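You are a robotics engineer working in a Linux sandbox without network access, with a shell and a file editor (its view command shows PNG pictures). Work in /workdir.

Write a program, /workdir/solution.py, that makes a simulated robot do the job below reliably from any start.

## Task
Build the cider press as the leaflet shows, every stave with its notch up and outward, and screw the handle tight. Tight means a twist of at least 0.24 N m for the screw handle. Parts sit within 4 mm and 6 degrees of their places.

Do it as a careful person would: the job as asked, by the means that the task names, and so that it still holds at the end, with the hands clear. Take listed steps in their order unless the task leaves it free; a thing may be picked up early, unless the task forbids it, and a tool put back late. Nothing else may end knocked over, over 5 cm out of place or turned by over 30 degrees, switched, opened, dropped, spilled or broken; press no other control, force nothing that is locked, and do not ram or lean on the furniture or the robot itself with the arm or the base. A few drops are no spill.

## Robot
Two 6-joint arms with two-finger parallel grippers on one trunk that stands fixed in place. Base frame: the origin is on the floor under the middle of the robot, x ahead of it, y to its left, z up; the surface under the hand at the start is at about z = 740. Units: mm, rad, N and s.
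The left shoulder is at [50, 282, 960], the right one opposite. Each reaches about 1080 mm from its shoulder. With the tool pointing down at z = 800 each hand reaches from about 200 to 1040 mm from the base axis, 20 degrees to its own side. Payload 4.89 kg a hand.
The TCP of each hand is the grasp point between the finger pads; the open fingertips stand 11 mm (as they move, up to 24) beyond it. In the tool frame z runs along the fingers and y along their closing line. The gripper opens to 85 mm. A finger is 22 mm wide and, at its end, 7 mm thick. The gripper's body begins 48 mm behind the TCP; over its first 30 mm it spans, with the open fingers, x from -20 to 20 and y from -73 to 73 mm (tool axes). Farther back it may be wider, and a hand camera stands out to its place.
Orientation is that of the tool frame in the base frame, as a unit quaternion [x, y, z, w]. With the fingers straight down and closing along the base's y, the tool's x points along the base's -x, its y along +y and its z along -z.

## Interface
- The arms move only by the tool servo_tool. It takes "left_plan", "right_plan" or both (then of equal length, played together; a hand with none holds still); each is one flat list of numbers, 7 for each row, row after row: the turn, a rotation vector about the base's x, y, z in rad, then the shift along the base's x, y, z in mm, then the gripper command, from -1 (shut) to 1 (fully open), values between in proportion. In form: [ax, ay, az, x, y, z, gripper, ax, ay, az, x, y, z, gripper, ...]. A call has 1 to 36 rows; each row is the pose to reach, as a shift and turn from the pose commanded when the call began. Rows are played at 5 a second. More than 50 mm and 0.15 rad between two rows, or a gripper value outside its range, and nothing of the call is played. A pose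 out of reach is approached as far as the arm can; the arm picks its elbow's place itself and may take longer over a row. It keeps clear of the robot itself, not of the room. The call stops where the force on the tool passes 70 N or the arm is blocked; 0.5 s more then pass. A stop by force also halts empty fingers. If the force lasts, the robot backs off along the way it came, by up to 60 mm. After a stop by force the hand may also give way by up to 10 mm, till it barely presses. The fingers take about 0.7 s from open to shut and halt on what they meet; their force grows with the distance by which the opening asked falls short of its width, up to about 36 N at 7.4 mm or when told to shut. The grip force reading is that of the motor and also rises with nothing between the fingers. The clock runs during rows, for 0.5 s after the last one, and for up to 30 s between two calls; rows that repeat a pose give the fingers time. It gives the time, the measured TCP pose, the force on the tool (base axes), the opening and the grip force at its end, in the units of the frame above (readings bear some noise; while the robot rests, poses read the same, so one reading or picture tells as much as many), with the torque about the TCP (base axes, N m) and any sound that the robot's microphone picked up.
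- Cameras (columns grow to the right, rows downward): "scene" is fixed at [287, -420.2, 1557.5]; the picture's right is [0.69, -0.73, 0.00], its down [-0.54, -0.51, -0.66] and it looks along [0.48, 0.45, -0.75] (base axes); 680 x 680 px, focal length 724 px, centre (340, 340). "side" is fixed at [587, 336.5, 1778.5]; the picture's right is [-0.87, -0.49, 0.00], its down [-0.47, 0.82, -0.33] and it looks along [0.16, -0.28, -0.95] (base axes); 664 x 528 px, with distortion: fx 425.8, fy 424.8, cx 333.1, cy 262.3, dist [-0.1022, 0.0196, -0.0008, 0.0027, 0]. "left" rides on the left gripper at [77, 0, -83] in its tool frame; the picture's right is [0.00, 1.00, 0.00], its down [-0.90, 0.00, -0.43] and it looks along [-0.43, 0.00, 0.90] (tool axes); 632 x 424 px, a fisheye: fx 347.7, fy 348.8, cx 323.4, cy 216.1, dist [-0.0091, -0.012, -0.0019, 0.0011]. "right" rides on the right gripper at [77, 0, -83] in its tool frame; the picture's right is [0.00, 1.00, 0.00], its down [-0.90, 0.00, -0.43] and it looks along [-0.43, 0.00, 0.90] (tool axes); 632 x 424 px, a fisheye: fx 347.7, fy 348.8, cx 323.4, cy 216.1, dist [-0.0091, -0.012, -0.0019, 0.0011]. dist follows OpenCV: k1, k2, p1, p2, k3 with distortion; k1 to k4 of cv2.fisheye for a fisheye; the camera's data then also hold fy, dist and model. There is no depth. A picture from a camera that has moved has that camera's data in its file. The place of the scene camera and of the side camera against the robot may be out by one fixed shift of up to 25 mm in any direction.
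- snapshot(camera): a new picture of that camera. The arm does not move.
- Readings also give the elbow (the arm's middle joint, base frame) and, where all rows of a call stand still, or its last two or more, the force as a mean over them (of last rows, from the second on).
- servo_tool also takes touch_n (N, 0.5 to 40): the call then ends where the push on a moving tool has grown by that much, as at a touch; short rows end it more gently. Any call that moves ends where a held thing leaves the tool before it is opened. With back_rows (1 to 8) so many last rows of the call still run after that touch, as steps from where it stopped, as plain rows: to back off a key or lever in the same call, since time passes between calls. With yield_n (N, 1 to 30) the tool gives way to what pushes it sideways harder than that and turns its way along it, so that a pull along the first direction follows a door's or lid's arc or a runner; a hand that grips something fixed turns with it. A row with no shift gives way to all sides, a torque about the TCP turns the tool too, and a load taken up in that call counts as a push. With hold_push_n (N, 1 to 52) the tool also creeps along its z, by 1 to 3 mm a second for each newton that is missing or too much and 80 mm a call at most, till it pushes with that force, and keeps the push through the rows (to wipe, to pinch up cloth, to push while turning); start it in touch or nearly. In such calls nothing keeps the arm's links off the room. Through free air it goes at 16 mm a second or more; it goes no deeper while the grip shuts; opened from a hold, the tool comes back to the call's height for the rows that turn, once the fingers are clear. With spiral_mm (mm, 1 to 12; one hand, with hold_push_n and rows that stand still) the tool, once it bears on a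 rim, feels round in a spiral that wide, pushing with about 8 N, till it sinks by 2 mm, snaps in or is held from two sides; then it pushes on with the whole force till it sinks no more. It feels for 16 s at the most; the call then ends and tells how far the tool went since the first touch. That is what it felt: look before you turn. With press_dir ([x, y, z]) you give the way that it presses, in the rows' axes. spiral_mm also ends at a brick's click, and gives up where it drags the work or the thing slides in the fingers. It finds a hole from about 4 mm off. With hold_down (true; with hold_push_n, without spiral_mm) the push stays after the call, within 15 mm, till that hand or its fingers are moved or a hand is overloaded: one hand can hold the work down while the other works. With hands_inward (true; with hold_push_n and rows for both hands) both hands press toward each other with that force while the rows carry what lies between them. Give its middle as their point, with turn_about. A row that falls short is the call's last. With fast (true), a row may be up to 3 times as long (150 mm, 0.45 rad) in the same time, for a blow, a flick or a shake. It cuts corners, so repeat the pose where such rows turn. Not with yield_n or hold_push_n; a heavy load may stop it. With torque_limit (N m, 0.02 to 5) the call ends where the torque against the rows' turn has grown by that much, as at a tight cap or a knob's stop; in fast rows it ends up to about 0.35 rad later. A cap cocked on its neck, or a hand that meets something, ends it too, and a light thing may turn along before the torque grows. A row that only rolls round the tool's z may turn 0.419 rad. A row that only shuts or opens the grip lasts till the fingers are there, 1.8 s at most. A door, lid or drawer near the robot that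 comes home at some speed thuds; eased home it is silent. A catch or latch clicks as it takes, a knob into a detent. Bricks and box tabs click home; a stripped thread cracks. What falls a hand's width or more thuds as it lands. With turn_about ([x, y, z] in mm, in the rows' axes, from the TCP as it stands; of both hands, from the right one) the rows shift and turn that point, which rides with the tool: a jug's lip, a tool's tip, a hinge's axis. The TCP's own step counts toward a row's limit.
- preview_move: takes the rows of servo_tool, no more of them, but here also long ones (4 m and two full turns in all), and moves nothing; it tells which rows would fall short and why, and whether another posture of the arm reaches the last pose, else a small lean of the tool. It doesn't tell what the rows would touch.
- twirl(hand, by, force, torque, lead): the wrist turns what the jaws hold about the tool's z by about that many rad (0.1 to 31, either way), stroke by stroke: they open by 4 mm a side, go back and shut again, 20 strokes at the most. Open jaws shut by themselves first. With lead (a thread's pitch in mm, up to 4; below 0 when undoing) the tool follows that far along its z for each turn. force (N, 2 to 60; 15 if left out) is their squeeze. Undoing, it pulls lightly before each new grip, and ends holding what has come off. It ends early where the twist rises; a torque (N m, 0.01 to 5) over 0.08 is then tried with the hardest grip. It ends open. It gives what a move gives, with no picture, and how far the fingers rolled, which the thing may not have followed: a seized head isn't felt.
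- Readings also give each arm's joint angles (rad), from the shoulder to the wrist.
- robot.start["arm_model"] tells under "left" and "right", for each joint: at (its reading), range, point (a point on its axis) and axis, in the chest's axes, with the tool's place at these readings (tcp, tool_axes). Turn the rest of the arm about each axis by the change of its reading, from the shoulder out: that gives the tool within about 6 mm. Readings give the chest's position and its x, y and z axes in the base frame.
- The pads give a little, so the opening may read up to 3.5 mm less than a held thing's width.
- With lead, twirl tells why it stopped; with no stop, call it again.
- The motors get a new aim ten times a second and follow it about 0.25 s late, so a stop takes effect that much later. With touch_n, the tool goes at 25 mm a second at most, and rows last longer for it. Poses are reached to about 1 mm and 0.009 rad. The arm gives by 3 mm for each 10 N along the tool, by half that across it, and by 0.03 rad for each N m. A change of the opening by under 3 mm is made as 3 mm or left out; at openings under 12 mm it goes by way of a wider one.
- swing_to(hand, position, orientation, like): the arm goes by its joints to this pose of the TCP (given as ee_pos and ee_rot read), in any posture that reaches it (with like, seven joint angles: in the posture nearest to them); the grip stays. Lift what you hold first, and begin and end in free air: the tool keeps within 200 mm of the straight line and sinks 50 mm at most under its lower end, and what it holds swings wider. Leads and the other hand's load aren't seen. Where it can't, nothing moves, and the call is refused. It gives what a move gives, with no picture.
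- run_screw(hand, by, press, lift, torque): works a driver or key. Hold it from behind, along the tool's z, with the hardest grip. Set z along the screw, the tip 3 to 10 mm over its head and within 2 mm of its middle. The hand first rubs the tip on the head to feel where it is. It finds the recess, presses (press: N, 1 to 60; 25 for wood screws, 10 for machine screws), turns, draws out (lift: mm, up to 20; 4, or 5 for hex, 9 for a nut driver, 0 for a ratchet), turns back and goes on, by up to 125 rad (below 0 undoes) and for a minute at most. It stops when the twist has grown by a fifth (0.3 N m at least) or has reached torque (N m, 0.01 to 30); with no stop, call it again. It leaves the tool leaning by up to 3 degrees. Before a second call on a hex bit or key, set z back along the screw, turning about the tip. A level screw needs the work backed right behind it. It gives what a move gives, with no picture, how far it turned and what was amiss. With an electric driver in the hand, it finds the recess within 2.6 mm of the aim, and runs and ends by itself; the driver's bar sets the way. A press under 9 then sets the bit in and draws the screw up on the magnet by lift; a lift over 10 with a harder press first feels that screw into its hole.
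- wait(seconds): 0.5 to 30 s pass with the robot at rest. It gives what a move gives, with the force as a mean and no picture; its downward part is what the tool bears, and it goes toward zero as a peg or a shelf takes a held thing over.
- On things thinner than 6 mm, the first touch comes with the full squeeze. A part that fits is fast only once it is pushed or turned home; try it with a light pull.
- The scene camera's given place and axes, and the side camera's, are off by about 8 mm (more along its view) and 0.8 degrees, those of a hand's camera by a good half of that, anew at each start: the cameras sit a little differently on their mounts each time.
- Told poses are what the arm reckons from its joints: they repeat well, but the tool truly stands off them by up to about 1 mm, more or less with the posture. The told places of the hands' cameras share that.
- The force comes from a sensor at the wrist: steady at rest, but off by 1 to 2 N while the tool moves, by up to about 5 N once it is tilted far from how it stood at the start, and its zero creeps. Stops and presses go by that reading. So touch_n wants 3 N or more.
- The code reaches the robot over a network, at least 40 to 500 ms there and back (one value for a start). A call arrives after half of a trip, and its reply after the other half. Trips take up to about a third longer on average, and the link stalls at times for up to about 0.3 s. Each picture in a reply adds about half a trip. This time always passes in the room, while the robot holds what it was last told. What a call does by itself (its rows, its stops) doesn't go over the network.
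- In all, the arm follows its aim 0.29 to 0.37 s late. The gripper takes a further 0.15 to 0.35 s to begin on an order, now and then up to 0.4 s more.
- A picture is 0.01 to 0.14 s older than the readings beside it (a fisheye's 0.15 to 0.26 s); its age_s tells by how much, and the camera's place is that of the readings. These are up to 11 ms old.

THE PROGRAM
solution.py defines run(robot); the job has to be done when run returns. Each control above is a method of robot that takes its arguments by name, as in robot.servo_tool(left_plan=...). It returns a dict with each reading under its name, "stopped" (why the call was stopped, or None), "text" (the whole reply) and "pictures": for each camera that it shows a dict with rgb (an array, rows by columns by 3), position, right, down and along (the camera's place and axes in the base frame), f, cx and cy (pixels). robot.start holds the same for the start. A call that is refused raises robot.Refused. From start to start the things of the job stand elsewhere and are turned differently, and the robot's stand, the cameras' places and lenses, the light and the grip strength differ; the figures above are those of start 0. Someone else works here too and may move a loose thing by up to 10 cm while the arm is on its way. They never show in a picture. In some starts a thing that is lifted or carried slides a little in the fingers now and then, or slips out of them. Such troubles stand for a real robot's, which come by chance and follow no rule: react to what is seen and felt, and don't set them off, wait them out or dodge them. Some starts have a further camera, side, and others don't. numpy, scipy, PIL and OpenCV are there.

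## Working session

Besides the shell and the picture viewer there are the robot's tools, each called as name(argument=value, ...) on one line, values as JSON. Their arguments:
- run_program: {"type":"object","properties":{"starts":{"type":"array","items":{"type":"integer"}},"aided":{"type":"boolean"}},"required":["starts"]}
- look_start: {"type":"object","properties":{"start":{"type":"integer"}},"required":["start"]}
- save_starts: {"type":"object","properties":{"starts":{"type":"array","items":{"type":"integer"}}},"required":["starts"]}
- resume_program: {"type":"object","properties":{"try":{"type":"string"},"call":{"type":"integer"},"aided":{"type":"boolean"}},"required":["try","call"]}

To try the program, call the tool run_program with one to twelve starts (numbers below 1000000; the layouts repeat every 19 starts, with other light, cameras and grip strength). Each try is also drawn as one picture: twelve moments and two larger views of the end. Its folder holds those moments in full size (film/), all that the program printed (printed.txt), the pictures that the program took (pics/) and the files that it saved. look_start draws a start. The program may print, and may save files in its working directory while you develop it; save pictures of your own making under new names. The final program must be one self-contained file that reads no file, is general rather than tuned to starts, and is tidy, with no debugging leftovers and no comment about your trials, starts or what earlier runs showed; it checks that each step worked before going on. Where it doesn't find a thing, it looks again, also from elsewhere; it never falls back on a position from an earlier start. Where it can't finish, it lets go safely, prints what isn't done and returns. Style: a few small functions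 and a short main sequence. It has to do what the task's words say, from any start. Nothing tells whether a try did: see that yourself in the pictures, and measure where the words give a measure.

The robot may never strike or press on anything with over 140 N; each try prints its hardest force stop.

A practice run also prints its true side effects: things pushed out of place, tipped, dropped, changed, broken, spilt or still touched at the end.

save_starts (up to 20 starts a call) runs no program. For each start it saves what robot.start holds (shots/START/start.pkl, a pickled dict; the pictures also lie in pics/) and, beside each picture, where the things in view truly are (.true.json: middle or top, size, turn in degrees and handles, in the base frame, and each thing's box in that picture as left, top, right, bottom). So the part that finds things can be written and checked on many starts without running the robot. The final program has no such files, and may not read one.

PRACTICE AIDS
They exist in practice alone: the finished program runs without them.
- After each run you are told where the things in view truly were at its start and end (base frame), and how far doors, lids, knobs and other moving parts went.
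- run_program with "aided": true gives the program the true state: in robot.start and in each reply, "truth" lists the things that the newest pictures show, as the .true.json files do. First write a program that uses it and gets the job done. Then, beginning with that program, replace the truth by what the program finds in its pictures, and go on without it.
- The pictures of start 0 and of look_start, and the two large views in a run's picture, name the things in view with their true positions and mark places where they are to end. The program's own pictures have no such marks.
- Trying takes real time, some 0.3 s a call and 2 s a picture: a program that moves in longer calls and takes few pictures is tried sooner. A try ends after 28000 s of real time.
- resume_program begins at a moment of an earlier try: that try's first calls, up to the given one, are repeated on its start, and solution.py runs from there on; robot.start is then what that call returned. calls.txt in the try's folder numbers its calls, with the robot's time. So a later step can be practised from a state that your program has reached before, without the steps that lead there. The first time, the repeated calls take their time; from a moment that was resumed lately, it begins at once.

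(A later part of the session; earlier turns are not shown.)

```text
truly, at the start (base frame, mm): cider press pan middle [533.0, 58.0, 840.0], turned -108.0 degrees; basket stave middle [570.0, 434.0, 806.0], turned -164.0 degrees; basket stave middle [580.0, 398.0, 806.0], turned -164.0 degrees; basket stave middle [591.0, 361.0, 806.0], turned -164.0 degrees; basket stave middle [602.0, 325.0, 806.0], turned -164.0 degrees; basket stave middle [612.0, 288.0, 806.0], turned -164.0 degrees; basket stave middle [623.0, 252.0, 806.0], turned -164.0 degrees; basket stave middle [631.0, -144.0, 806.0], turned 175.0 degrees; basket stave middle [627.0, -182.0, 806.0], turned 175.0 degrees; basket stave middle [624.0, -220.0, 806.0], turned 175.0 degrees; basket stave middle [620.0, -258.0, 806.0], turned 175.0 degrees; basket stave middle [617.0, -296.0, 806.0], turned 175.0 degrees; basket stave middle [613.0, -333.0, 806.0], turned 175.0 degrees; basket hoop middle [385.0, 350.0, 750.0], turned -4.0 degrees; pressing plate middle [477.0, -160.0, 792.0], turned -102.0 degrees; pressing block middle [450.0, -373.0, 754.0], turned 68.0 degrees
truly, at the end (base frame, mm): cider press pan middle [533.0, 58.0, 840.0], turned -108.0 degrees; basket stave middle [570.0, 434.0, 806.0], turned -164.0 degrees; basket stave middle [580.0, 398.0, 806.0], turned -164.0 degrees; basket stave middle [591.0, 361.0, 806.0], turned -164.0 degrees; basket stave middle [602.0, 325.0, 806.0], turned -164.0 degrees; basket stave middle [612.0, 288.0, 806.0], turned -164.0 degrees; basket stave middle [623.0, 252.0, 806.0], turned -164.0 degrees; basket stave middle [631.0, -144.0, 806.0], turned 175.0 degrees; basket stave middle [627.0, -182.0, 806.0], turned 175.0 degrees; basket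 stave middle [624.0, -220.0, 806.0], turned 175.0 degrees; basket stave middle [620.0, -258.0, 806.0], turned 175.0 degrees; basket stave middle [617.0, -296.0, 806.0], turned 175.0 degrees; basket stave middle [613.0, -333.0, 806.0], turned 175.0 degrees; basket hoop middle [385.0, 350.0, 750.0], turned -4.0 degrees; pressing plate middle [477.0, -160.0, 792.0], turned -102.0 degrees; pressing block middle [450.0, -373.0, 754.0], turned 68.0 degrees
None 180.54816621774228 (np.float64(188.79990446102943), np.float64(-0.15771044208495885), np.float64(0.1408220596955738)) [0.159, 0.169, 0.0, 1.389, 1.127, 1.503, 0.141]
None 121.90144993668082 (np.float64(129.13825881193213), np.float64(0.021266852837602074), np.float64(-0.018029214589431613)) [-0.021, 0.349, 0.0, 1.143, 1.232, 1.58, -0.019]
None 11.410995158311493 (np.float64(19.14678041312311), np.float64(-0.072557732939219), np.float64(0.07152275897970127)) [0.073, 0.791, 0.0, 0.438, 1.087, 1.557, 0.072]
None 180.4916005072347 (np.float64(188.80874215044923), np.float64(0.16025441091440049), np.float64(-0.14396618854173768)) [0.161, 0.171, 0.0, 1.388, 1.127, 1.504, 0.145]
None 121.87171220065636 (np.float64(129.04072998979984), np.float64(-0.02238907894068612), np.float64(0.023855641272676652)) [-0.023, 0.351, 0.0, 1.141, 1.225, 1.574, -0.023]
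None 11.369647604419924 (np.float64(20.36495093314113), np.float64(0.0741781827754345), np.float64(-0.07562448848255404)) [0.073, 0.785, 0.0, 0.447, 1.096, 1.562, 0.075]
[546.  48. 740.]
None 244.1071951761221 [ 0.1  0.  -0.2]
None 244.1071951761221 [0.3 0.2 0.1]
None 244.1071951761221 [-0.1 -1.  -0. ]
None 205.97790889672433 [-0.1  0.5  0.5]
None 133.39648674108378 [-0.1  0.1 -0.8]
None 186.8497164336461 [-0.5  0.3  0.2]
None 186.84971643364622 [ 0.3 -0.1 -0. ]
None 186.8497164336461 [-0.3 -0.1 -0. ]
None 262.08167240934546 [ 0.3 -0.  -0.1]
None 75.04022670578638 [-0.6 -0.1 -0.1]

start 4: the program ran to its end; ended at 91 s after 44 calls; force stops 0; side effects: none; picture: runs/005_start4/film.png
truly, at the start (base frame, mm): cider press pan middle [433.0, 98.0, 840.0], turned -82.0 degrees; basket stave middle [598.0, 484.0, 806.0], turned -175.0 degrees; basket stave middle [601.0, 447.0, 806.0], turned -175.0 degrees; basket stave middle [605.0, 409.0, 806.0], turned -175.0 degrees; basket stave middle [608.0, 371.0, 806.0], turned -175.0 degrees; basket stave middle [611.0, 333.0, 806.0], turned -175.0 degrees; basket stave middle [614.0, 295.0, 806.0], turned -175.0 degrees; basket stave middle [556.0, -79.0, 806.0], turned -162.0 degrees; basket stave middle [568.0, -116.0, 806.0], turned -162.0 degrees; basket stave middle [580.0, -152.0, 806.0], turned -162.0 degrees; basket stave middle [592.0, -188.0, 806.0], turned -162.0 degrees; basket stave middle [604.0, -224.0, 806.0], turned -162.0 degrees; basket stave middle [616.0, -260.0, 806.0], turned -162.0 degrees; basket hoop middle [423.0, 406.0, 750.0], turned -17.0 degrees; pressing plate middle [446.0, -104.0, 792.0], turned -90.0 degrees; pressing block middle [408.0, -380.0, 754.0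], turned -19.0 degrees
truly, at the end (base frame, mm): cider press pan middle [433.0, 98.0, 840.0], turned -82.0 degrees; basket stave middle [598.0, 484.0, 806.0], turned -175.0 degrees; basket stave middle [601.0, 447.0, 806.0], turned -175.0 degrees; basket stave middle [605.0, 409.0, 806.0], turned -175.0 degrees; basket stave middle [608.0, 371.0, 806.0], turned -175.0 degrees; basket stave middle [611.0, 333.0, 806.0], turned -175.0 degrees; basket stave middle [614.0, 295.0, 806.0], turned -175.0 degrees; basket stave middle [556.0, -79.0, 806.0], turned -162.0 degrees; basket stave middle [568.0, -116.0, 806.0], turned -162.0 degrees; basket stave middle [580.0, -152.0, 806.0], turned -162.0 degrees; basket stave middle [592.0, -188.0, 806.0], turned -162.0 degrees; basket stave middle [604.0, -224.0, 806.0], turned -162.0 degrees; basket stave middle [616.0, -260.0, 806.0], turned -162.0 degrees; basket hoop middle [423.0, 406.0, 750.0], turned -17.0 degrees; pressing plate middle [446.0, -104.0, 792.0], turned -90.0 degrees; pressing block middle [408.0, -380.0, 754.0], turned -19.0 degrees
None 180.82354819869863 (np.float64(189.64508248343225), np.float64(-0.1560332681469245), np.float64(0.13888084009173696)) [0.155, 0.169, 0.0, 1.391, 1.129, 1.501, 0.14]
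None 122.18328486302198 (np.float64(129.6362788038573), np.float64(0.01989093858507704), np.float64(-0.016438609215098172)) [-0.019, 0.351, 0.0, 1.141, 1.23, 1.581, -0.017]
None 11.684751265136128 (np.float64(18.92478136989098), np.float64(-0.07368843640357237), np.float64(0.0729489285659754)) [0.073, 0.792, 0.0, 0.435, 1.087, 1.56, 0.073]
None 180.76696210635555 (np.float64(189.4304362365956), np.float64(0.15879916220814574), np.float64(-0.14393148616247656)) [0.159, 0.168, 0.0, 1.391, 1.131, 1.503, 0.143]
None 122.15353659158222 (np.float64(129.0573473713555), np.float64(-0.020155126745344476), np.float64(0.01694183176629262)) [-0.021, 0.353, 0.0, 1.14, 1.227, 1.58, -0.017]
None 11.643391095555216 (np.float64(21.097594926821557), np.float64(0.07308804686464823), np.float64(-0.07239507331228447)) [0.073, 0.782, 0.0, 0.454, 1.1, 1.56, 0.073]
[444. 102. 740.]
None 307.03319936302336 [-0.3 -0.2  0.1]
None 307.03319936302336 [0.2 0.2 0.3]
None 307.03319936302336 [ 0.4  0.3 -0.4]
None 113.88791193280184 [ 0.  -0.3  0.3]
None 236.63699512459675 [-0.3  0.4 -0.1]
None 211.51148697604606 [ 0.1  0.2 -0.2]
None 211.51148697604606 [-0.1  0.3 -0. ]
None 211.51148697604606 [-0.1 -0.2 -0. ]
None 237.7569624747187 [-0.6  0.5  0.1]
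None 100.11450731089917 [ 0.7 -0.4 -0.2]

start 5: the program ran to its end; ended at 89 s after 44 calls; force stops 0; side effects: none; picture: runs/005_start5/film.png
truly, at the start (base frame, mm): cider press pan middle [407.0, -12.0, 840.0], turned -81.0 degrees; basket stave middle [548.0, 377.0, 806.0], turned 168.0 degrees; basket stave middle [540.0, 340.0, 806.0], turned 168.0 degrees; basket stave middle [532.0, 303.0, 806.0], turned 168.0 degrees; basket stave middle [524.0, 266.0, 806.0], turned 168.0 degrees; basket stave middle [517.0, 228.0, 806.0], turned 168.0 degrees; basket stave middle [509.0, 191.0, 806.0], turned 168.0 degrees; basket stave middle [532.0, -208.0, 806.0], turned -176.0 degrees; basket stave middle [535.0, -246.0, 806.0], turned -176.0 degrees; basket stave middle [537.0, -284.0, 806.0], turned -176.0 degrees; basket stave middle [539.0, -322.0, 806.0], turned -176.0 degrees; basket stave middle [542.0, -360.0, 806.0], turned -176.0 degrees; basket stave middle [544.0, -398.0, 806.0], turned -176.0 degrees; basket hoop middle [328.0, 255.0, 750.0], turned 36.0 degrees; pressing plate middle [410.0, -200.0, 792.0], turned -90.0 degrees; pressing block middle [430.0, -409.0, 754.0], turned 82.0 degrees
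truly, at the end (base frame, mm): cider press pan middle [407.0, -12.0, 840.0], turned -81.0 degrees; basket stave middle [548.0, 377.0, 806.0], turned 168.0 degrees; basket stave middle [540.0, 340.0, 806.0], turned 168.0 degrees; basket stave middle [532.0, 303.0, 806.0], turned 168.0 degrees; basket stave middle [524.0, 266.0, 806.0], turned 168.0 degrees; basket stave middle [517.0, 228.0, 806.0], turned 168.0 degrees; basket stave middle [509.0, 191.0, 806.0], turned 168.0 degrees; basket stave middle [532.0, -208.0, 806.0], turned -176.0 degrees; basket stave middle [535.0, -246.0, 806.0], turned -176.0 degrees; basket stave middle [537.0, -284.0, 806.0], turned -176.0 degrees; basket stave middle [539.0, -322.0, 806.0], turned -176.0 degrees; basket stave middle [542.0, -360.0, 806.0], turned -176.0 degrees; basket stave middle [544.0, -398.0, 806.0], turned -176.0 degrees; basket hoop middle [328.0, 255.0, 750.0], turned 36.0 degrees; pressing plate middle [410.0, -200.0, 792.0], turned -90.0 degrees; pressing block middle [430.0, -409.0, 754.0], turned 82.0 degrees
None 180.7032379157688 (np.float64(189.3393558463515), np.float64(-0.15829421449779776), np.float64(0.14779529467908767)) [0.159, 0.169, 0.0, 1.391, 1.131, 1.503, 0.147]
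None 122.02436036433278 (np.float64(129.29956221737928), np.float64(0.02383822799088492), np.float64(-0.02497748419423764)) [-0.023, 0.351, 0.0, 1.141, 1.225, 1.578, -0.024]
None 11.555819394330342 (np.float64(20.017057587763702), np.float64(-0.07298540447843924), np.float64(0.06814635664560889)) [0.073, 0.785, 0.0, 0.447, 1.094, 1.559, 0.07]
None 180.47695985022142 (np.float64(188.7769151101445), np.float64(0.15947002752426814), np.float64(-0.14046696539809983)) [0.159, 0.169, 0.0, 1.389, 1.129, 1.504, 0.141]
None 121.90539909387712 (np.float64(129.3524957355586), np.float64(-0.02278555372967453), np.float64(0.020019637047746595)) [-0.023, 0.351, 0.0, 1.143, 1.229, 1.576, -0.021]
None 11.390415294286413 (np.float64(19.148118005318565), np.float64(0.07469800780976663), np.float64(-0.07594247083319197)) [0.073, 0.789, 0.0, 0.442, 1.091, 1.56, 0.075]
[420. -15. 740.]
None 286.7180554826375 [-0.5  0.2 -0. ]
None 286.7180554826375 [0.3 0.2 0.6]
None 286.7180554826375 [ 0.  -0.2  0.3]
None 165.333463542409 [ 0.1  0.5 -0.3]
None 177.1553305862967 [ 0.5 -0.5 -0.2]
None 306.1879597385135 [ 0.   0.1 -0.2]
None 306.1879597385135 [-0.4 -0.2 -0.2]
None 306.1879597385135 [0.1 0.1 0.1]
None 147.30353032347267 [-0.3 -0.  -0.1]
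None 197.28143059421382 [ 0.3 -0.6  0.5]

start 6: the program ran to its end; ended at 113 s after 44 calls; force stops 0; side effects: none; picture: runs/005_start6/film.png
truly, at the start (base frame, mm): cider press pan middle [640.0, 43.0, 840.0], turned 94.0 degrees; basket stave middle [667.0, 391.0, 806.0], turned 174.0 degrees; basket stave middle [663.0, 353.0, 806.0], turned 174.0 degrees; basket stave middle [659.0, 316.0, 806.0], turned 174.0 degrees; basket stave middle [655.0, 278.0, 806.0], turned 174.0 degrees; basket stave middle [651.0, 240.0, 806.0], turned 174.0 degrees; basket stave middle [647.0, 202.0, 806.0], turned 174.0 degrees; basket stave middle [733.0, -112.0, 806.0], turned 174.0 degrees; basket stave middle [729.0, -150.0, 806.0], turned 174.0 degrees; basket stave middle [725.0, -187.0, 806.0], turned 174.0 degrees; basket stave middle [721.0, -225.0, 806.0], turned 174.0 degrees; basket stave middle [717.0, -263.0, 806.0], turned 174.0 degrees; basket stave middle [713.0, -301.0, 806.0], turned 174.0 degrees; basket hoop middle [459.0, 289.0, 750.0], turned 75.0 degrees; pressing plate middle [603.0, -207.0, 792.0], turned -87.0 degrees; pressing block middle [644.0, -427.0, 754.0], turned 143.0 degrees
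truly, at the end (base frame, mm): cider press pan middle [640.0, 43.0, 840.0], turned 94.0 degrees; basket stave middle [667.0, 391.0, 806.0], turned 174.0 degrees; basket stave middle [663.0, 353.0, 806.0], turned 174.0 degrees; basket stave middle [659.0, 316.0, 806.0], turned 174.0 degrees; basket stave middle [655.0, 278.0, 806.0], turned 174.0 degrees; basket stave middle [651.0, 240.0, 806.0], turned 174.0 degrees; basket stave middle [647.0, 202.0, 806.0], turned 174.0 degrees; basket stave middle [733.0, -112.0, 806.0], turned 174.0 degrees; basket stave middle [729.0, -150.0, 806.0], turned 174.0 degrees; basket stave middle [725.0, -187.0, 806.0], turned 174.0 degrees; basket stave middle [721.0, -225.0, 806.0], turned 174.0 degrees; basket stave middle [717.0, -263.0, 806.0], turned 174.0 degrees; basket stave middle [713.0, -301.0, 806.0], turned 174.0 degrees; basket hoop middle [459.0, 289.0, 750.0], turned 75.0 degrees; pressing plate middle [603.0, -207.0, 792.0], turned -87.0 degrees; pressing block middle [644.0, -427.0, 754.0], turned 143.0 degrees
None 180.61554763641323 (np.float64(188.37306834179822), np.float64(-0.15976756616015264), np.float64(0.14550829382812802)) [0.159, 0.171, 0.0, 1.388, 1.127, 1.506, 0.145]
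None 121.96397351836174 (np.float64(129.47669611595097), np.float64(0.024645719039294328), np.float64(-0.024305628795328618)) [-0.024, 0.351, 0.0, 1.143, 1.229, 1.574, -0.023]
None 11.464993111293552 (np.float64(18.63848677414785), np.float64(-0.07427826306890953), np.float64(0.07381315513515892)) [0.075, 0.794, 0.0, 0.431, 1.086, 1.564, 0.075]
None 180.55897554855449 (np.float64(188.342318127682), np.float64(0.15897208796727758), np.float64(-0.14238472207860137)) [0.159, 0.173, 0.0, 1.386, 1.126, 1.504, 0.143]
None 121.93423310068943 (np.float64(130.40260617559136), np.float64(-0.022080594156000055), np.float64(0.02133373941950637)) [-0.023, 0.349, 0.0, 1.145, 1.232, 1.576, -0.021]
None 11.423642725647255 (np.float64(19.09871750060654), np.float64(0.07418740218290612), np.float64(-0.0737232080694059)) [0.073, 0.791, 0.0, 0.436, 1.087, 1.564, 0.073]
[624.  42. 740.]
None 183.07763662395666 [-0.3  0.2 -0.8]
None 183.07763662395666 [0.4 0.2 0.1]
None 183.07763662395666 [-0.6 -0.1  0.1]
None 265.80904529759283 [ 0.7 -0.1 -0.1]
None 71.20448151934067 [-0.4 -0.5  0.3]
None 136.48657309206692 [-0.4 -0.4  0.5]
None 136.48657309206692 [ 0.3 -0.4 -0. ]
None 136.48657309206692 [0.  0.3 0.1]
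None 312.15582957834704 [ 0.  -0.7 -0.8]
None 23.988858051487796 [0.2 0.4 0.2]

start 7: the program ran to its end; ended at 95 s after 44 calls; force stops 0; side effects: none; picture: runs/005_start7/film.png
truly, at the start (base frame, mm): cider press pan middle [552.0, 94.0, 840.0], turned 112.0 degrees; basket stave middle [626.0, 528.0, 806.0], turned -173.0 degrees; basket stave middle [631.0, 490.0, 806.0], turned -173.0 degrees; basket stave middle [635.0, 452.0, 806.0], turned -173.0 degrees; basket stave middle [640.0, 415.0, 806.0], turned -173.0 degrees; basket stave middle [644.0, 377.0, 806.0], turned -173.0 degrees; basket stave middle [648.0, 339.0, 806.0], turned -173.0 degrees; basket stave middle [681.0, -131.0, 806.0], turned 169.0 degrees; basket stave middle [674.0, -168.0, 806.0], turned 169.0 degrees; basket stave middle [666.0, -206.0, 806.0], turned 169.0 degrees; basket stave middle [659.0, -243.0, 806.0], turned 169.0 degrees; basket stave middle [652.0, -280.0, 806.0], turned 169.0 degrees; basket stave middle [645.0, -318.0, 806.0], turned 169.0 degrees; basket hoop middle [465.0, 373.0, 750.0], turned -96.0 degrees; pressing plate middle [515.0, -154.0, 792.0], turned 68.0 degrees; pressing block middle [427.0, -323.0, 754.0], turned 96.0 degrees
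truly, at the end (base frame, mm): cider press pan middle [552.0, 94.0, 840.0], turned 112.0 degrees; basket stave middle [626.0, 528.0, 806.0], turned -173.0 degrees; basket stave middle [631.0, 490.0, 806.0], turned -173.0 degrees; basket stave middle [635.0, 452.0, 806.0], turned -173.0 degrees; basket stave middle [640.0, 415.0, 806.0], turned -173.0 degrees; basket stave middle [644.0, 377.0, 806.0], turned -173.0 degrees; basket stave middle [648.0, 339.0, 806.0], turned -173.0 degrees; basket stave middle [681.0, -131.0, 806.0], turned 169.0 degrees; basket stave middle [674.0, -168.0, 806.0], turned 169.0 degrees; basket stave middle [666.0, -206.0, 806.0], turned 169.0 degrees; basket stave middle [659.0, -243.0, 806.0], turned 169.0 degrees; basket stave middle [652.0, -280.0, 806.0], turned 169.0 degrees; basket stave middle [645.0, -318.0, 806.0], turned 169.0 degrees; basket hoop middle [465.0, 373.0, 750.0], turned -96.0 degrees; pressing plate middle [515.0, -154.0, 792.0], turned 68.0 degrees; pressing block middle [427.0, -323.0, 754.0], turned 96.0 degrees
None 180.68585790223358 (np.float64(188.7744742696467), np.float64(-0.1579168810641775), np.float64(0.14101008501171602)) [0.157, 0.169, 0.0, 1.389, 1.127, 1.503, 0.141]
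None 122.04236751331337 (np.float64(130.4846830930627), np.float64(0.021963751704266843), np.float64(-0.02096284681054752)) [-0.021, 0.349, 0.0, 1.147, 1.236, 1.578, -0.021]
None 11.54787398003964 (np.float64(17.499703218532204), np.float64(-0.07366295806427503), np.float64(0.07302481430507164)) [0.073, 0.799, 0.0, 0.419, 1.075, 1.562, 0.073]
None 180.62928200264025 (np.float64(189.06963465524495), np.float64(0.1609099984916022), np.float64(-0.14708864625486007)) [0.161, 0.169, 0.0, 1.389, 1.131, 1.506, 0.147]
None 122.01262451052253 (np.float64(130.36359146897996), np.float64(-0.022534009576727382), np.float64(0.022031884052140037)) [-0.023, 0.347, 0.0, 1.147, 1.232, 1.574, -0.023]
None 11.506520119248876 (np.float64(19.25737970014677), np.float64(0.07225859551611977), np.float64(-0.06925501420734212)) [0.072, 0.794, 0.0, 0.431, 1.082, 1.557, 0.07]
[537.  87. 740.]
None 271.38329613906365 [-0.3  0.   0.3]
None 271.38329613906365 [0.1 0.4 0.2]
None 271.38329613906365 [-0.4 -0.6  0.6]
None 179.79116515554966 [ 0.2  0.5 -0.7]
None 161.35958976566553 [ 0.2 -0.4  0.2]
None 167.180425181724 [-0.4  0.4 -0.7]
None 167.1804251817241 [0.8 0.2 0.1]
None 167.180425181724 [-0.6  0.  -0.3]
None 281.5778204273008 [-0.  -0.2  0.2]
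None 55.07368711657489 [-0.3 -0.2  0.3]

start 9: the program ran to its end; ended at 88 s after 44 calls; force stops 0; side effects: none; picture: runs/005_start9/film.png
truly, at the start (base frame, mm): cider press pan middle [829.0, 88.0, 840.0], turned 176.0 degrees; basket stave middle [917.0, 438.0, 806.0], turned 155.0 degrees; basket stave middle [901.0, 404.0, 806.0], turned 155.0 degrees; basket stave middle [885.0, 369.0, 806.0], turned 155.0 degrees; basket stave middle [869.0, 335.0, 806.0], turned 155.0 degrees; basket stave middle [853.0, 300.0, 806.0], turned 155.0 degrees; basket stave middle [838.0, 266.0, 806.0], turned 155.0 degrees; basket stave middle [830.0, -93.0, 806.0], turned -177.0 degrees; basket stave middle [831.0, -131.0, 806.0], turned -177.0 degrees; basket stave middle [833.0, -169.0, 806.0], turned -177.0 degrees; basket stave middle [835.0, -207.0, 806.0], turned -177.0 degrees; basket stave middle [837.0, -245.0, 806.0], turned -177.0 degrees; basket stave middle [839.0, -282.0, 806.0], turned -177.0 degrees; basket hoop middle [649.0, 447.0, 750.0], turned -92.0 degrees; pressing plate middle [712.0, -112.0, 792.0], turned -95.0 degrees; pressing block middle [719.0, -296.0, 754.0], turned 56.0 degrees
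truly, at the end (base frame, mm): cider press pan middle [829.0, 88.0, 840.0], turned 176.0 degrees; basket stave middle [917.0, 438.0, 806.0], turned 155.0 degrees; basket stave middle [901.0, 404.0, 806.0], turned 155.0 degrees; basket stave middle [885.0, 369.0, 806.0], turned 155.0 degrees; basket stave middle [869.0, 335.0, 806.0], turned 155.0 degrees; basket stave middle [853.0, 300.0, 806.0], turned 155.0 degrees; basket stave middle [838.0, 266.0, 806.0], turned 155.0 degrees; basket stave middle [830.0, -93.0, 806.0], turned -177.0 degrees; basket stave middle [831.0, -131.0, 806.0], turned -177.0 degrees; basket stave middle [833.0, -169.0, 806.0], turned -177.0 degrees; basket stave middle [835.0, -207.0, 806.0], turned -177.0 degrees; basket stave middle [837.0, -245.0, 806.0], turned -177.0 degrees; basket stave middle [839.0, -282.0, 806.0], turned -177.0 degrees; basket hoop middle [649.0, 447.0, 750.0], turned -92.0 degrees; pressing plate middle [712.0, -112.0, 792.0], turned -95.0 degrees; pressing block middle [719.0, -296.0, 754.0], turned 56.0 degrees
None 180.65757564138096 (np.float64(188.10266946083914), np.float64(-0.16097144573805608), np.float64(0.14490613958466986)) [0.161, 0.173, 0.0, 1.386, 1.126, 1.506, 0.145]
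None 122.02750180634428 (np.float64(130.54010514540653), np.float64(0.025365526111114062), np.float64(-0.023565774508386008)) [-0.024, 0.346, 0.0, 1.148, 1.236, 1.571, -0.023]
None 11.527202220511299 (np.float64(18.94552017060198), np.float64(-0.07349071483001335), np.float64(0.07486925974641813)) [0.073, 0.792, 0.0, 0.435, 1.084, 1.562, 0.075]
None 180.65757564138096 (np.float64(188.5891096696363), np.float64(0.1576255204599702), np.float64(-0.1407447134332992)) [0.157, 0.171, 0.0, 1.386, 1.126, 1.503, 0.141]
None 122.02750180634428 (np.float64(130.3867201632545), np.float64(-0.02126594287339542), np.float64(0.018306426101076054)) [-0.021, 0.349, 0.0, 1.147, 1.236, 1.576, -0.019]
None 11.527202220511299 (np.float64(19.057016997647793), np.float64(0.07255229502688987), np.float64(-0.07168213263001047)) [0.073, 0.796, 0.0, 0.428, 1.08, 1.559, 0.073]
[825.  72. 740.]
None 31.64565410794023 [-0.5 -0.7 -0.2]
None 31.64565410794023 [ 0.   0.2 -0.2]
None 31.64565410794023 [0.  0.1 0.3]
None 233.65510866836473 [-0.1 -0.4  0.5]
None 22.83236513849897 [-0.1  0.1 -0.8]
None 22.9683263072792 [ 0.2 -0.   0.6]
None 22.9683263072792 [ 0.5  0.2 -0.3]
None 22.9683263072792 [-0.2  0.1  0.1]
None 167.16894038671455 [-0.2  0.1  0.4]
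None 23.66260046339653 [-0.3 -0.3 -0.3]

start 10: the program ran to its end; ended at 89 s after 44 calls; force stops 0; side effects: none; picture: runs/005_start10/film.png
truly, at the start (base frame, mm): cider press pan middle [368.0, 135.0, 840.0], turned -85.0 degrees; basket stave middle [569.0, 483.0, 806.0], turned 174.0 degrees; basket stave middle [565.0, 445.0, 806.0], turned 174.0 degrees; basket stave middle [561.0, 407.0, 806.0], turned 174.0 degrees; basket stave middle [558.0, 369.0, 806.0], turned 174.0 degrees; basket stave middle [554.0, 332.0, 806.0], turned 174.0 degrees; basket stave middle [550.0, 294.0, 806.0], turned 174.0 degrees; basket stave middle [597.0, -71.0, 806.0], turned 161.0 degrees; basket stave middle [585.0, -107.0, 806.0], turned 161.0 degrees; basket stave middle [573.0, -143.0, 806.0], turned 161.0 degrees; basket stave middle [561.0, -179.0, 806.0], turned 161.0 degrees; basket stave middle [548.0, -215.0, 806.0], turned 161.0 degrees; basket stave middle [536.0, -251.0, 806.0], turned 161.0 degrees; basket hoop middle [373.0, 423.0, 750.0], turned -48.0 degrees; pressing plate middle [394.0, -194.0, 792.0], turned 55.0 degrees; pressing block middle [569.0, 38.0, 754.0], turned 107.0 degrees
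truly, at the end (base frame, mm): cider press pan middle [368.0, 135.0, 840.0], turned -85.0 degrees; basket stave middle [569.0, 483.0, 806.0], turned 174.0 degrees; basket stave middle [565.0, 445.0, 806.0], turned 174.0 degrees; basket stave middle [561.0, 407.0, 806.0], turned 174.0 degrees; basket stave middle [558.0, 369.0, 806.0], turned 174.0 degrees; basket stave middle [554.0, 332.0, 806.0], turned 174.0 degrees; basket stave middle [550.0, 294.0, 806.0], turned 174.0 degrees; basket stave middle [597.0, -71.0, 806.0], turned 161.0 degrees; basket stave middle [585.0, -107.0, 806.0], turned 161.0 degrees; basket stave middle [573.0, -143.0, 806.0], turned 161.0 degrees; basket stave middle [561.0, -179.0, 806.0], turned 161.0 degrees; basket stave middle [548.0, -215.0, 806.0], turned 161.0 degrees; basket stave middle [536.0, -251.0, 806.0], turned 161.0 degrees; basket hoop middle [373.0, 423.0, 750.0], turned -48.0 degrees; pressing plate middle [394.0, -194.0, 792.0], turned 55.0 degrees; pressing block middle [569.0, 38.0, 754.0], turned 107.0 degrees
None 180.68876399009991 (np.float64(188.67712955356967), np.float64(-0.1587017830050348), np.float64(0.1421385767447465)) [0.159, 0.169, 0.0, 1.389, 1.129, 1.504, 0.143]
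None 122.05821802651019 (np.float64(129.4651365415799), np.float64(0.022051767424148078), np.float64(-0.02128316320304012)) [-0.021, 0.351, 0.0, 1.143, 1.229, 1.576, -0.021]
None 11.576741798719468 (np.float64(20.243205876348725), np.float64(-0.07348489148580023), np.float64(0.07077364099786777)) [0.073, 0.785, 0.0, 0.447, 1.094, 1.56, 0.072]
None 180.6321906606746 (np.float64(189.57437967789417), np.float64(0.15817911691745098), np.float64(-0.1433660936210449)) [0.159, 0.169, 0.0, 1.391, 1.133, 1.503, 0.143]
None 122.02847512184053 (np.float64(129.02487616004578), np.float64(-0.021338337883136882), np.float64(0.016364667456231875)) [-0.021, 0.353, 0.0, 1.14, 1.227, 1.578, -0.017]
None 11.535387295886721 (np.float64(20.16158084063784), np.float64(0.07375923716664126), np.float64(-0.06905103712836269)) [0.073, 0.785, 0.0, 0.447, 1.094, 1.562, 0.07]
[378. 132. 740.]
None 249.9261798025404 [-0.5 -0.1  0.1]
None 249.9261798025404 [ 0.2 -0.1  0.1]
None 249.9261798025404 [-0.3  0.6 -0.1]
None 71.80885336153361 [ 0.3 -0.  -0. ]
None 297.4306693747952 [-0.  -0.1  0.2]
None 221.42068495328658 [-0.1 -0.1  0.1]
None 221.4206849532867 [ 0.7  0.2 -0. ]
None 221.42068495328658 [-0.3 -0.1  0.1]
None 228.05948218149234 [ 0.2  0.3 -0.5]
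None 110.22433048746609 [-0.7 -0.5  0.3]

start 11: the program ran to its end; ended at 95 s after 44 calls; force stops 0; side effects: none; picture: runs/005_start11/film.png
truly, at the start (base frame, mm): cider press pan middle [689.0, 108.0, 840.0], turned 175.0 degrees; basket stave middle [633.0, 470.0, 806.0], turned -169.0 degrees; basket stave middle [640.0, 433.0, 806.0], turned -169.0 degrees; basket stave middle [647.0, 396.0, 806.0], turned -169.0 degrees; basket stave middle [654.0, 358.0, 806.0], turned -169.0 degrees; basket stave middle [661.0, 321.0, 806.0], turned -169.0 degrees; basket stave middle [668.0, 284.0, 806.0], turned -169.0 degrees; basket stave middle [763.0, -76.0, 806.0], turned -180.0 degrees; basket stave middle [763.0, -114.0, 806.0], turned -180.0 degrees; basket stave middle [763.0, -152.0, 806.0], turned -180.0 degrees; basket stave middle [764.0, -190.0, 806.0], turned -180.0 degrees; basket stave middle [764.0, -228.0, 806.0], turned -180.0 degrees; basket stave middle [764.0, -266.0, 806.0], turned -180.0 degrees; basket hoop middle [458.0, 367.0, 750.0], turned 127.0 degrees; pressing plate middle [550.0, -115.0, 792.0], turned -91.0 degrees; pressing block middle [480.0, 110.0, 754.0], turned 18.0 degrees
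truly, at the end (base frame, mm): cider press pan middle [689.0, 108.0, 840.0], turned 175.0 degrees; basket stave middle [633.0, 470.0, 806.0], turned -169.0 degrees; basket stave middle [640.0, 433.0, 806.0], turned -169.0 degrees; basket stave middle [647.0, 396.0, 806.0], turned -169.0 degrees; basket stave middle [654.0, 358.0, 806.0], turned -169.0 degrees; basket stave middle [661.0, 321.0, 806.0], turned -169.0 degrees; basket stave middle [668.0, 284.0, 806.0], turned -169.0 degrees; basket stave middle [763.0, -76.0, 806.0], turned -180.0 degrees; basket stave middle [763.0, -114.0, 806.0], turned -180.0 degrees; basket stave middle [763.0, -152.0, 806.0], turned -180.0 degrees; basket stave middle [764.0, -190.0, 806.0], turned -180.0 degrees; basket stave middle [764.0, -228.0, 806.0], turned -180.0 degrees; basket stave middle [764.0, -266.0, 806.0], turned -180.0 degrees; basket hoop middle [458.0, 367.0, 750.0], turned 127.0 degrees; pressing plate middle [550.0, -115.0, 792.0], turned -91.0 degrees; pressing block middle [480.0, 110.0, 754.0], turned 18.0 degrees
None 180.74156289364635 (np.float64(188.80521479336255), np.float64(-0.15871009849356074), np.float64(0.1401886268330649)) [0.159, 0.171, 0.0, 1.389, 1.129, 1.504, 0.141]
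None 122.15449896398104 (np.float64(129.87834304389958), np.float64(0.02173681235065386), np.float64(-0.015039851341811933)) [-0.023, 0.351, 0.0, 1.143, 1.23, 1.576, -0.017]
None 11.651567358804868 (np.float64(19.749827539785542), np.float64(-0.07310522312238801), np.float64(0.06823748753551091)) [0.073, 0.791, 0.0, 0.436, 1.084, 1.559, 0.07]
None 180.85472993376743 (np.float64(188.98495205352697), np.float64(0.15988460717231728), np.float64(-0.1455869300221901)) [0.159, 0.169, 0.0, 1.389, 1.127, 1.504, 0.145]
None 122.21399530951953 (np.float64(129.783364339409), np.float64(-0.02278401339343114), np.float64(0.020006890294510634)) [-0.023, 0.353, 0.0, 1.141, 1.229, 1.576, -0.021]
None 11.734288981544182 (np.float64(19.843975208948564), np.float64(0.07226317867201335), np.float64(-0.07128175157496001)) [0.072, 0.787, 0.0, 0.443, 1.093, 1.557, 0.072]
[681. 102. 740.]
None 165.87513880680717 [-0.5  0.3 -0.3]
None 165.87513880680717 [-0.3  0.4 -0. ]
None 165.87513880680717 [-0.5  0.1 -0. ]
None 282.8748910452252 [ 0.2  0.1 -0.1]
None 53.75023154496387 [-0.5 -0.7 -0.2]
None 59.60613025727059 [ 0.3  0.4 -0.6]
None 59.60613025727059 [ 0.4 -0.2  0.3]
None 59.60613025727059 [-0.3 -0.2 -0. ]
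None 261.7793004880847 [-0.5  0.   0.4]
None 22.328776150851468 [ 0.6 -0.1 -0.5]

start 12: the program ran to its end; ended at 88 s after 44 calls; force stops 0; side effects: none; picture: runs/005_start12/film.png
truly, at the start (base frame, mm): cider press pan middle [491.0, 55.0, 840.0], turned 79.0 degrees; basket stave middle [718.0, 448.0, 806.0], turned 166.0 degrees; basket stave middle [708.0, 411.0, 806.0], turned 166.0 degrees; basket stave middle [699.0, 374.0, 806.0], turned 166.0 degrees; basket stave middle [689.0, 337.0, 806.0], turned 166.0 degrees; basket stave middle [680.0, 301.0, 806.0], turned 166.0 degrees; basket stave middle [670.0, 264.0, 806.0], turned 166.0 degrees; basket stave middle [570.0, -201.0, 806.0], turned -176.0 degrees; basket stave middle [573.0, -239.0, 806.0], turned -176.0 degrees; basket stave middle [576.0, -277.0, 806.0], turned -176.0 degrees; basket stave middle [579.0, -314.0, 806.0], turned -176.0 degrees; basket stave middle [582.0, -352.0, 806.0], turned -176.0 degrees; basket stave middle [585.0, -390.0, 806.0], turned -176.0 degrees; basket hoop middle [500.0, 357.0, 750.0], turned -98.0 degrees; pressing plate middle [695.0, -9.0, 792.0], turned -83.0 degrees; pressing block middle [458.0, -363.0, 754.0], turned 134.0 degrees
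truly, at the end (base frame, mm): cider press pan middle [491.0, 55.0, 840.0], turned 79.0 degrees; basket stave middle [718.0, 448.0, 806.0], turned 166.0 degrees; basket stave middle [708.0, 411.0, 806.0], turned 166.0 degrees; basket stave middle [699.0, 374.0, 806.0], turned 166.0 degrees; basket stave middle [689.0, 337.0, 806.0], turned 166.0 degrees; basket stave middle [680.0, 301.0, 806.0], turned 166.0 degrees; basket stave middle [670.0, 264.0, 806.0], turned 166.0 degrees; basket stave middle [570.0, -201.0, 806.0], turned -176.0 degrees; basket stave middle [573.0, -239.0, 806.0], turned -176.0 degrees; basket stave middle [576.0, -277.0, 806.0], turned -176.0 degrees; basket stave middle [579.0, -314.0, 806.0], turned -176.0 degrees; basket stave middle [582.0, -352.0, 806.0], turned -176.0 degrees; basket stave middle [585.0, -390.0, 806.0], turned -176.0 degrees; basket hoop middle [500.0, 357.0, 750.0], turned -98.0 degrees; pressing plate middle [695.0, -9.0, 792.0], turned -83.0 degrees; pressing block middle [458.0, -363.0, 754.0], turned 134.0 degrees
None 180.59018989734943 (np.float64(189.15798335825298), np.float64(-0.15838622570028227), np.float64(0.14576649330121688)) [0.159, 0.171, 0.0, 1.389, 1.127, 1.504, 0.145]
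None 121.96497243124543 (np.float64(129.96021450035403), np.float64(0.02157475018297239), np.float64(-0.01858843619642327)) [-0.021, 0.349, 0.0, 1.143, 1.23, 1.578, -0.019]
None 11.473200072938539 (np.float64(18.489322215955326), np.float64(-0.07324341942634774), np.float64(0.07250834599443984)) [0.073, 0.794, 0.0, 0.431, 1.084, 1.56, 0.073]
None 180.59018989734943 (np.float64(188.21916710788298), np.float64(0.15868062228773708), np.float64(-0.14449074897626832)) [0.159, 0.173, 0.0, 1.386, 1.126, 1.506, 0.143]
None 121.96497243124543 (np.float64(129.76293711063045), np.float64(-0.022788246339608048), np.float64(0.022521899071611423)) [-0.023, 0.349, 0.0, 1.143, 1.229, 1.573, -0.023]
None 11.473200072938539 (np.float64(19.322343776393268), np.float64(0.07348475225023518), np.float64(-0.07276780179927765)) [0.073, 0.791, 0.0, 0.438, 1.089, 1.56, 0.073]
[480.  51. 740.]
None 291.3641869149176 [ 0.4 -0.2 -0.1]
None 291.3641869149176 [-0.1  0.2 -0. ]
None 291.3641869149176 [0.  0.  0.1]
None 160.9925234281459 [0.  0.2 0.7]
None 181.94942439772046 [ 0.3  0.1 -1.1]
None 226.8940082376157 [-0.6 -0.5 -0. ]
None 226.8940082376157 [-0.1  0.1  0.1]
None 226.8940082376157 [ 0.2  0.2 -0. ]
None 222.71111642843653 [ 0.2  0.6 -0.2]
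None 115.80811857720926 [-0.6 -0.5  0. ]
```

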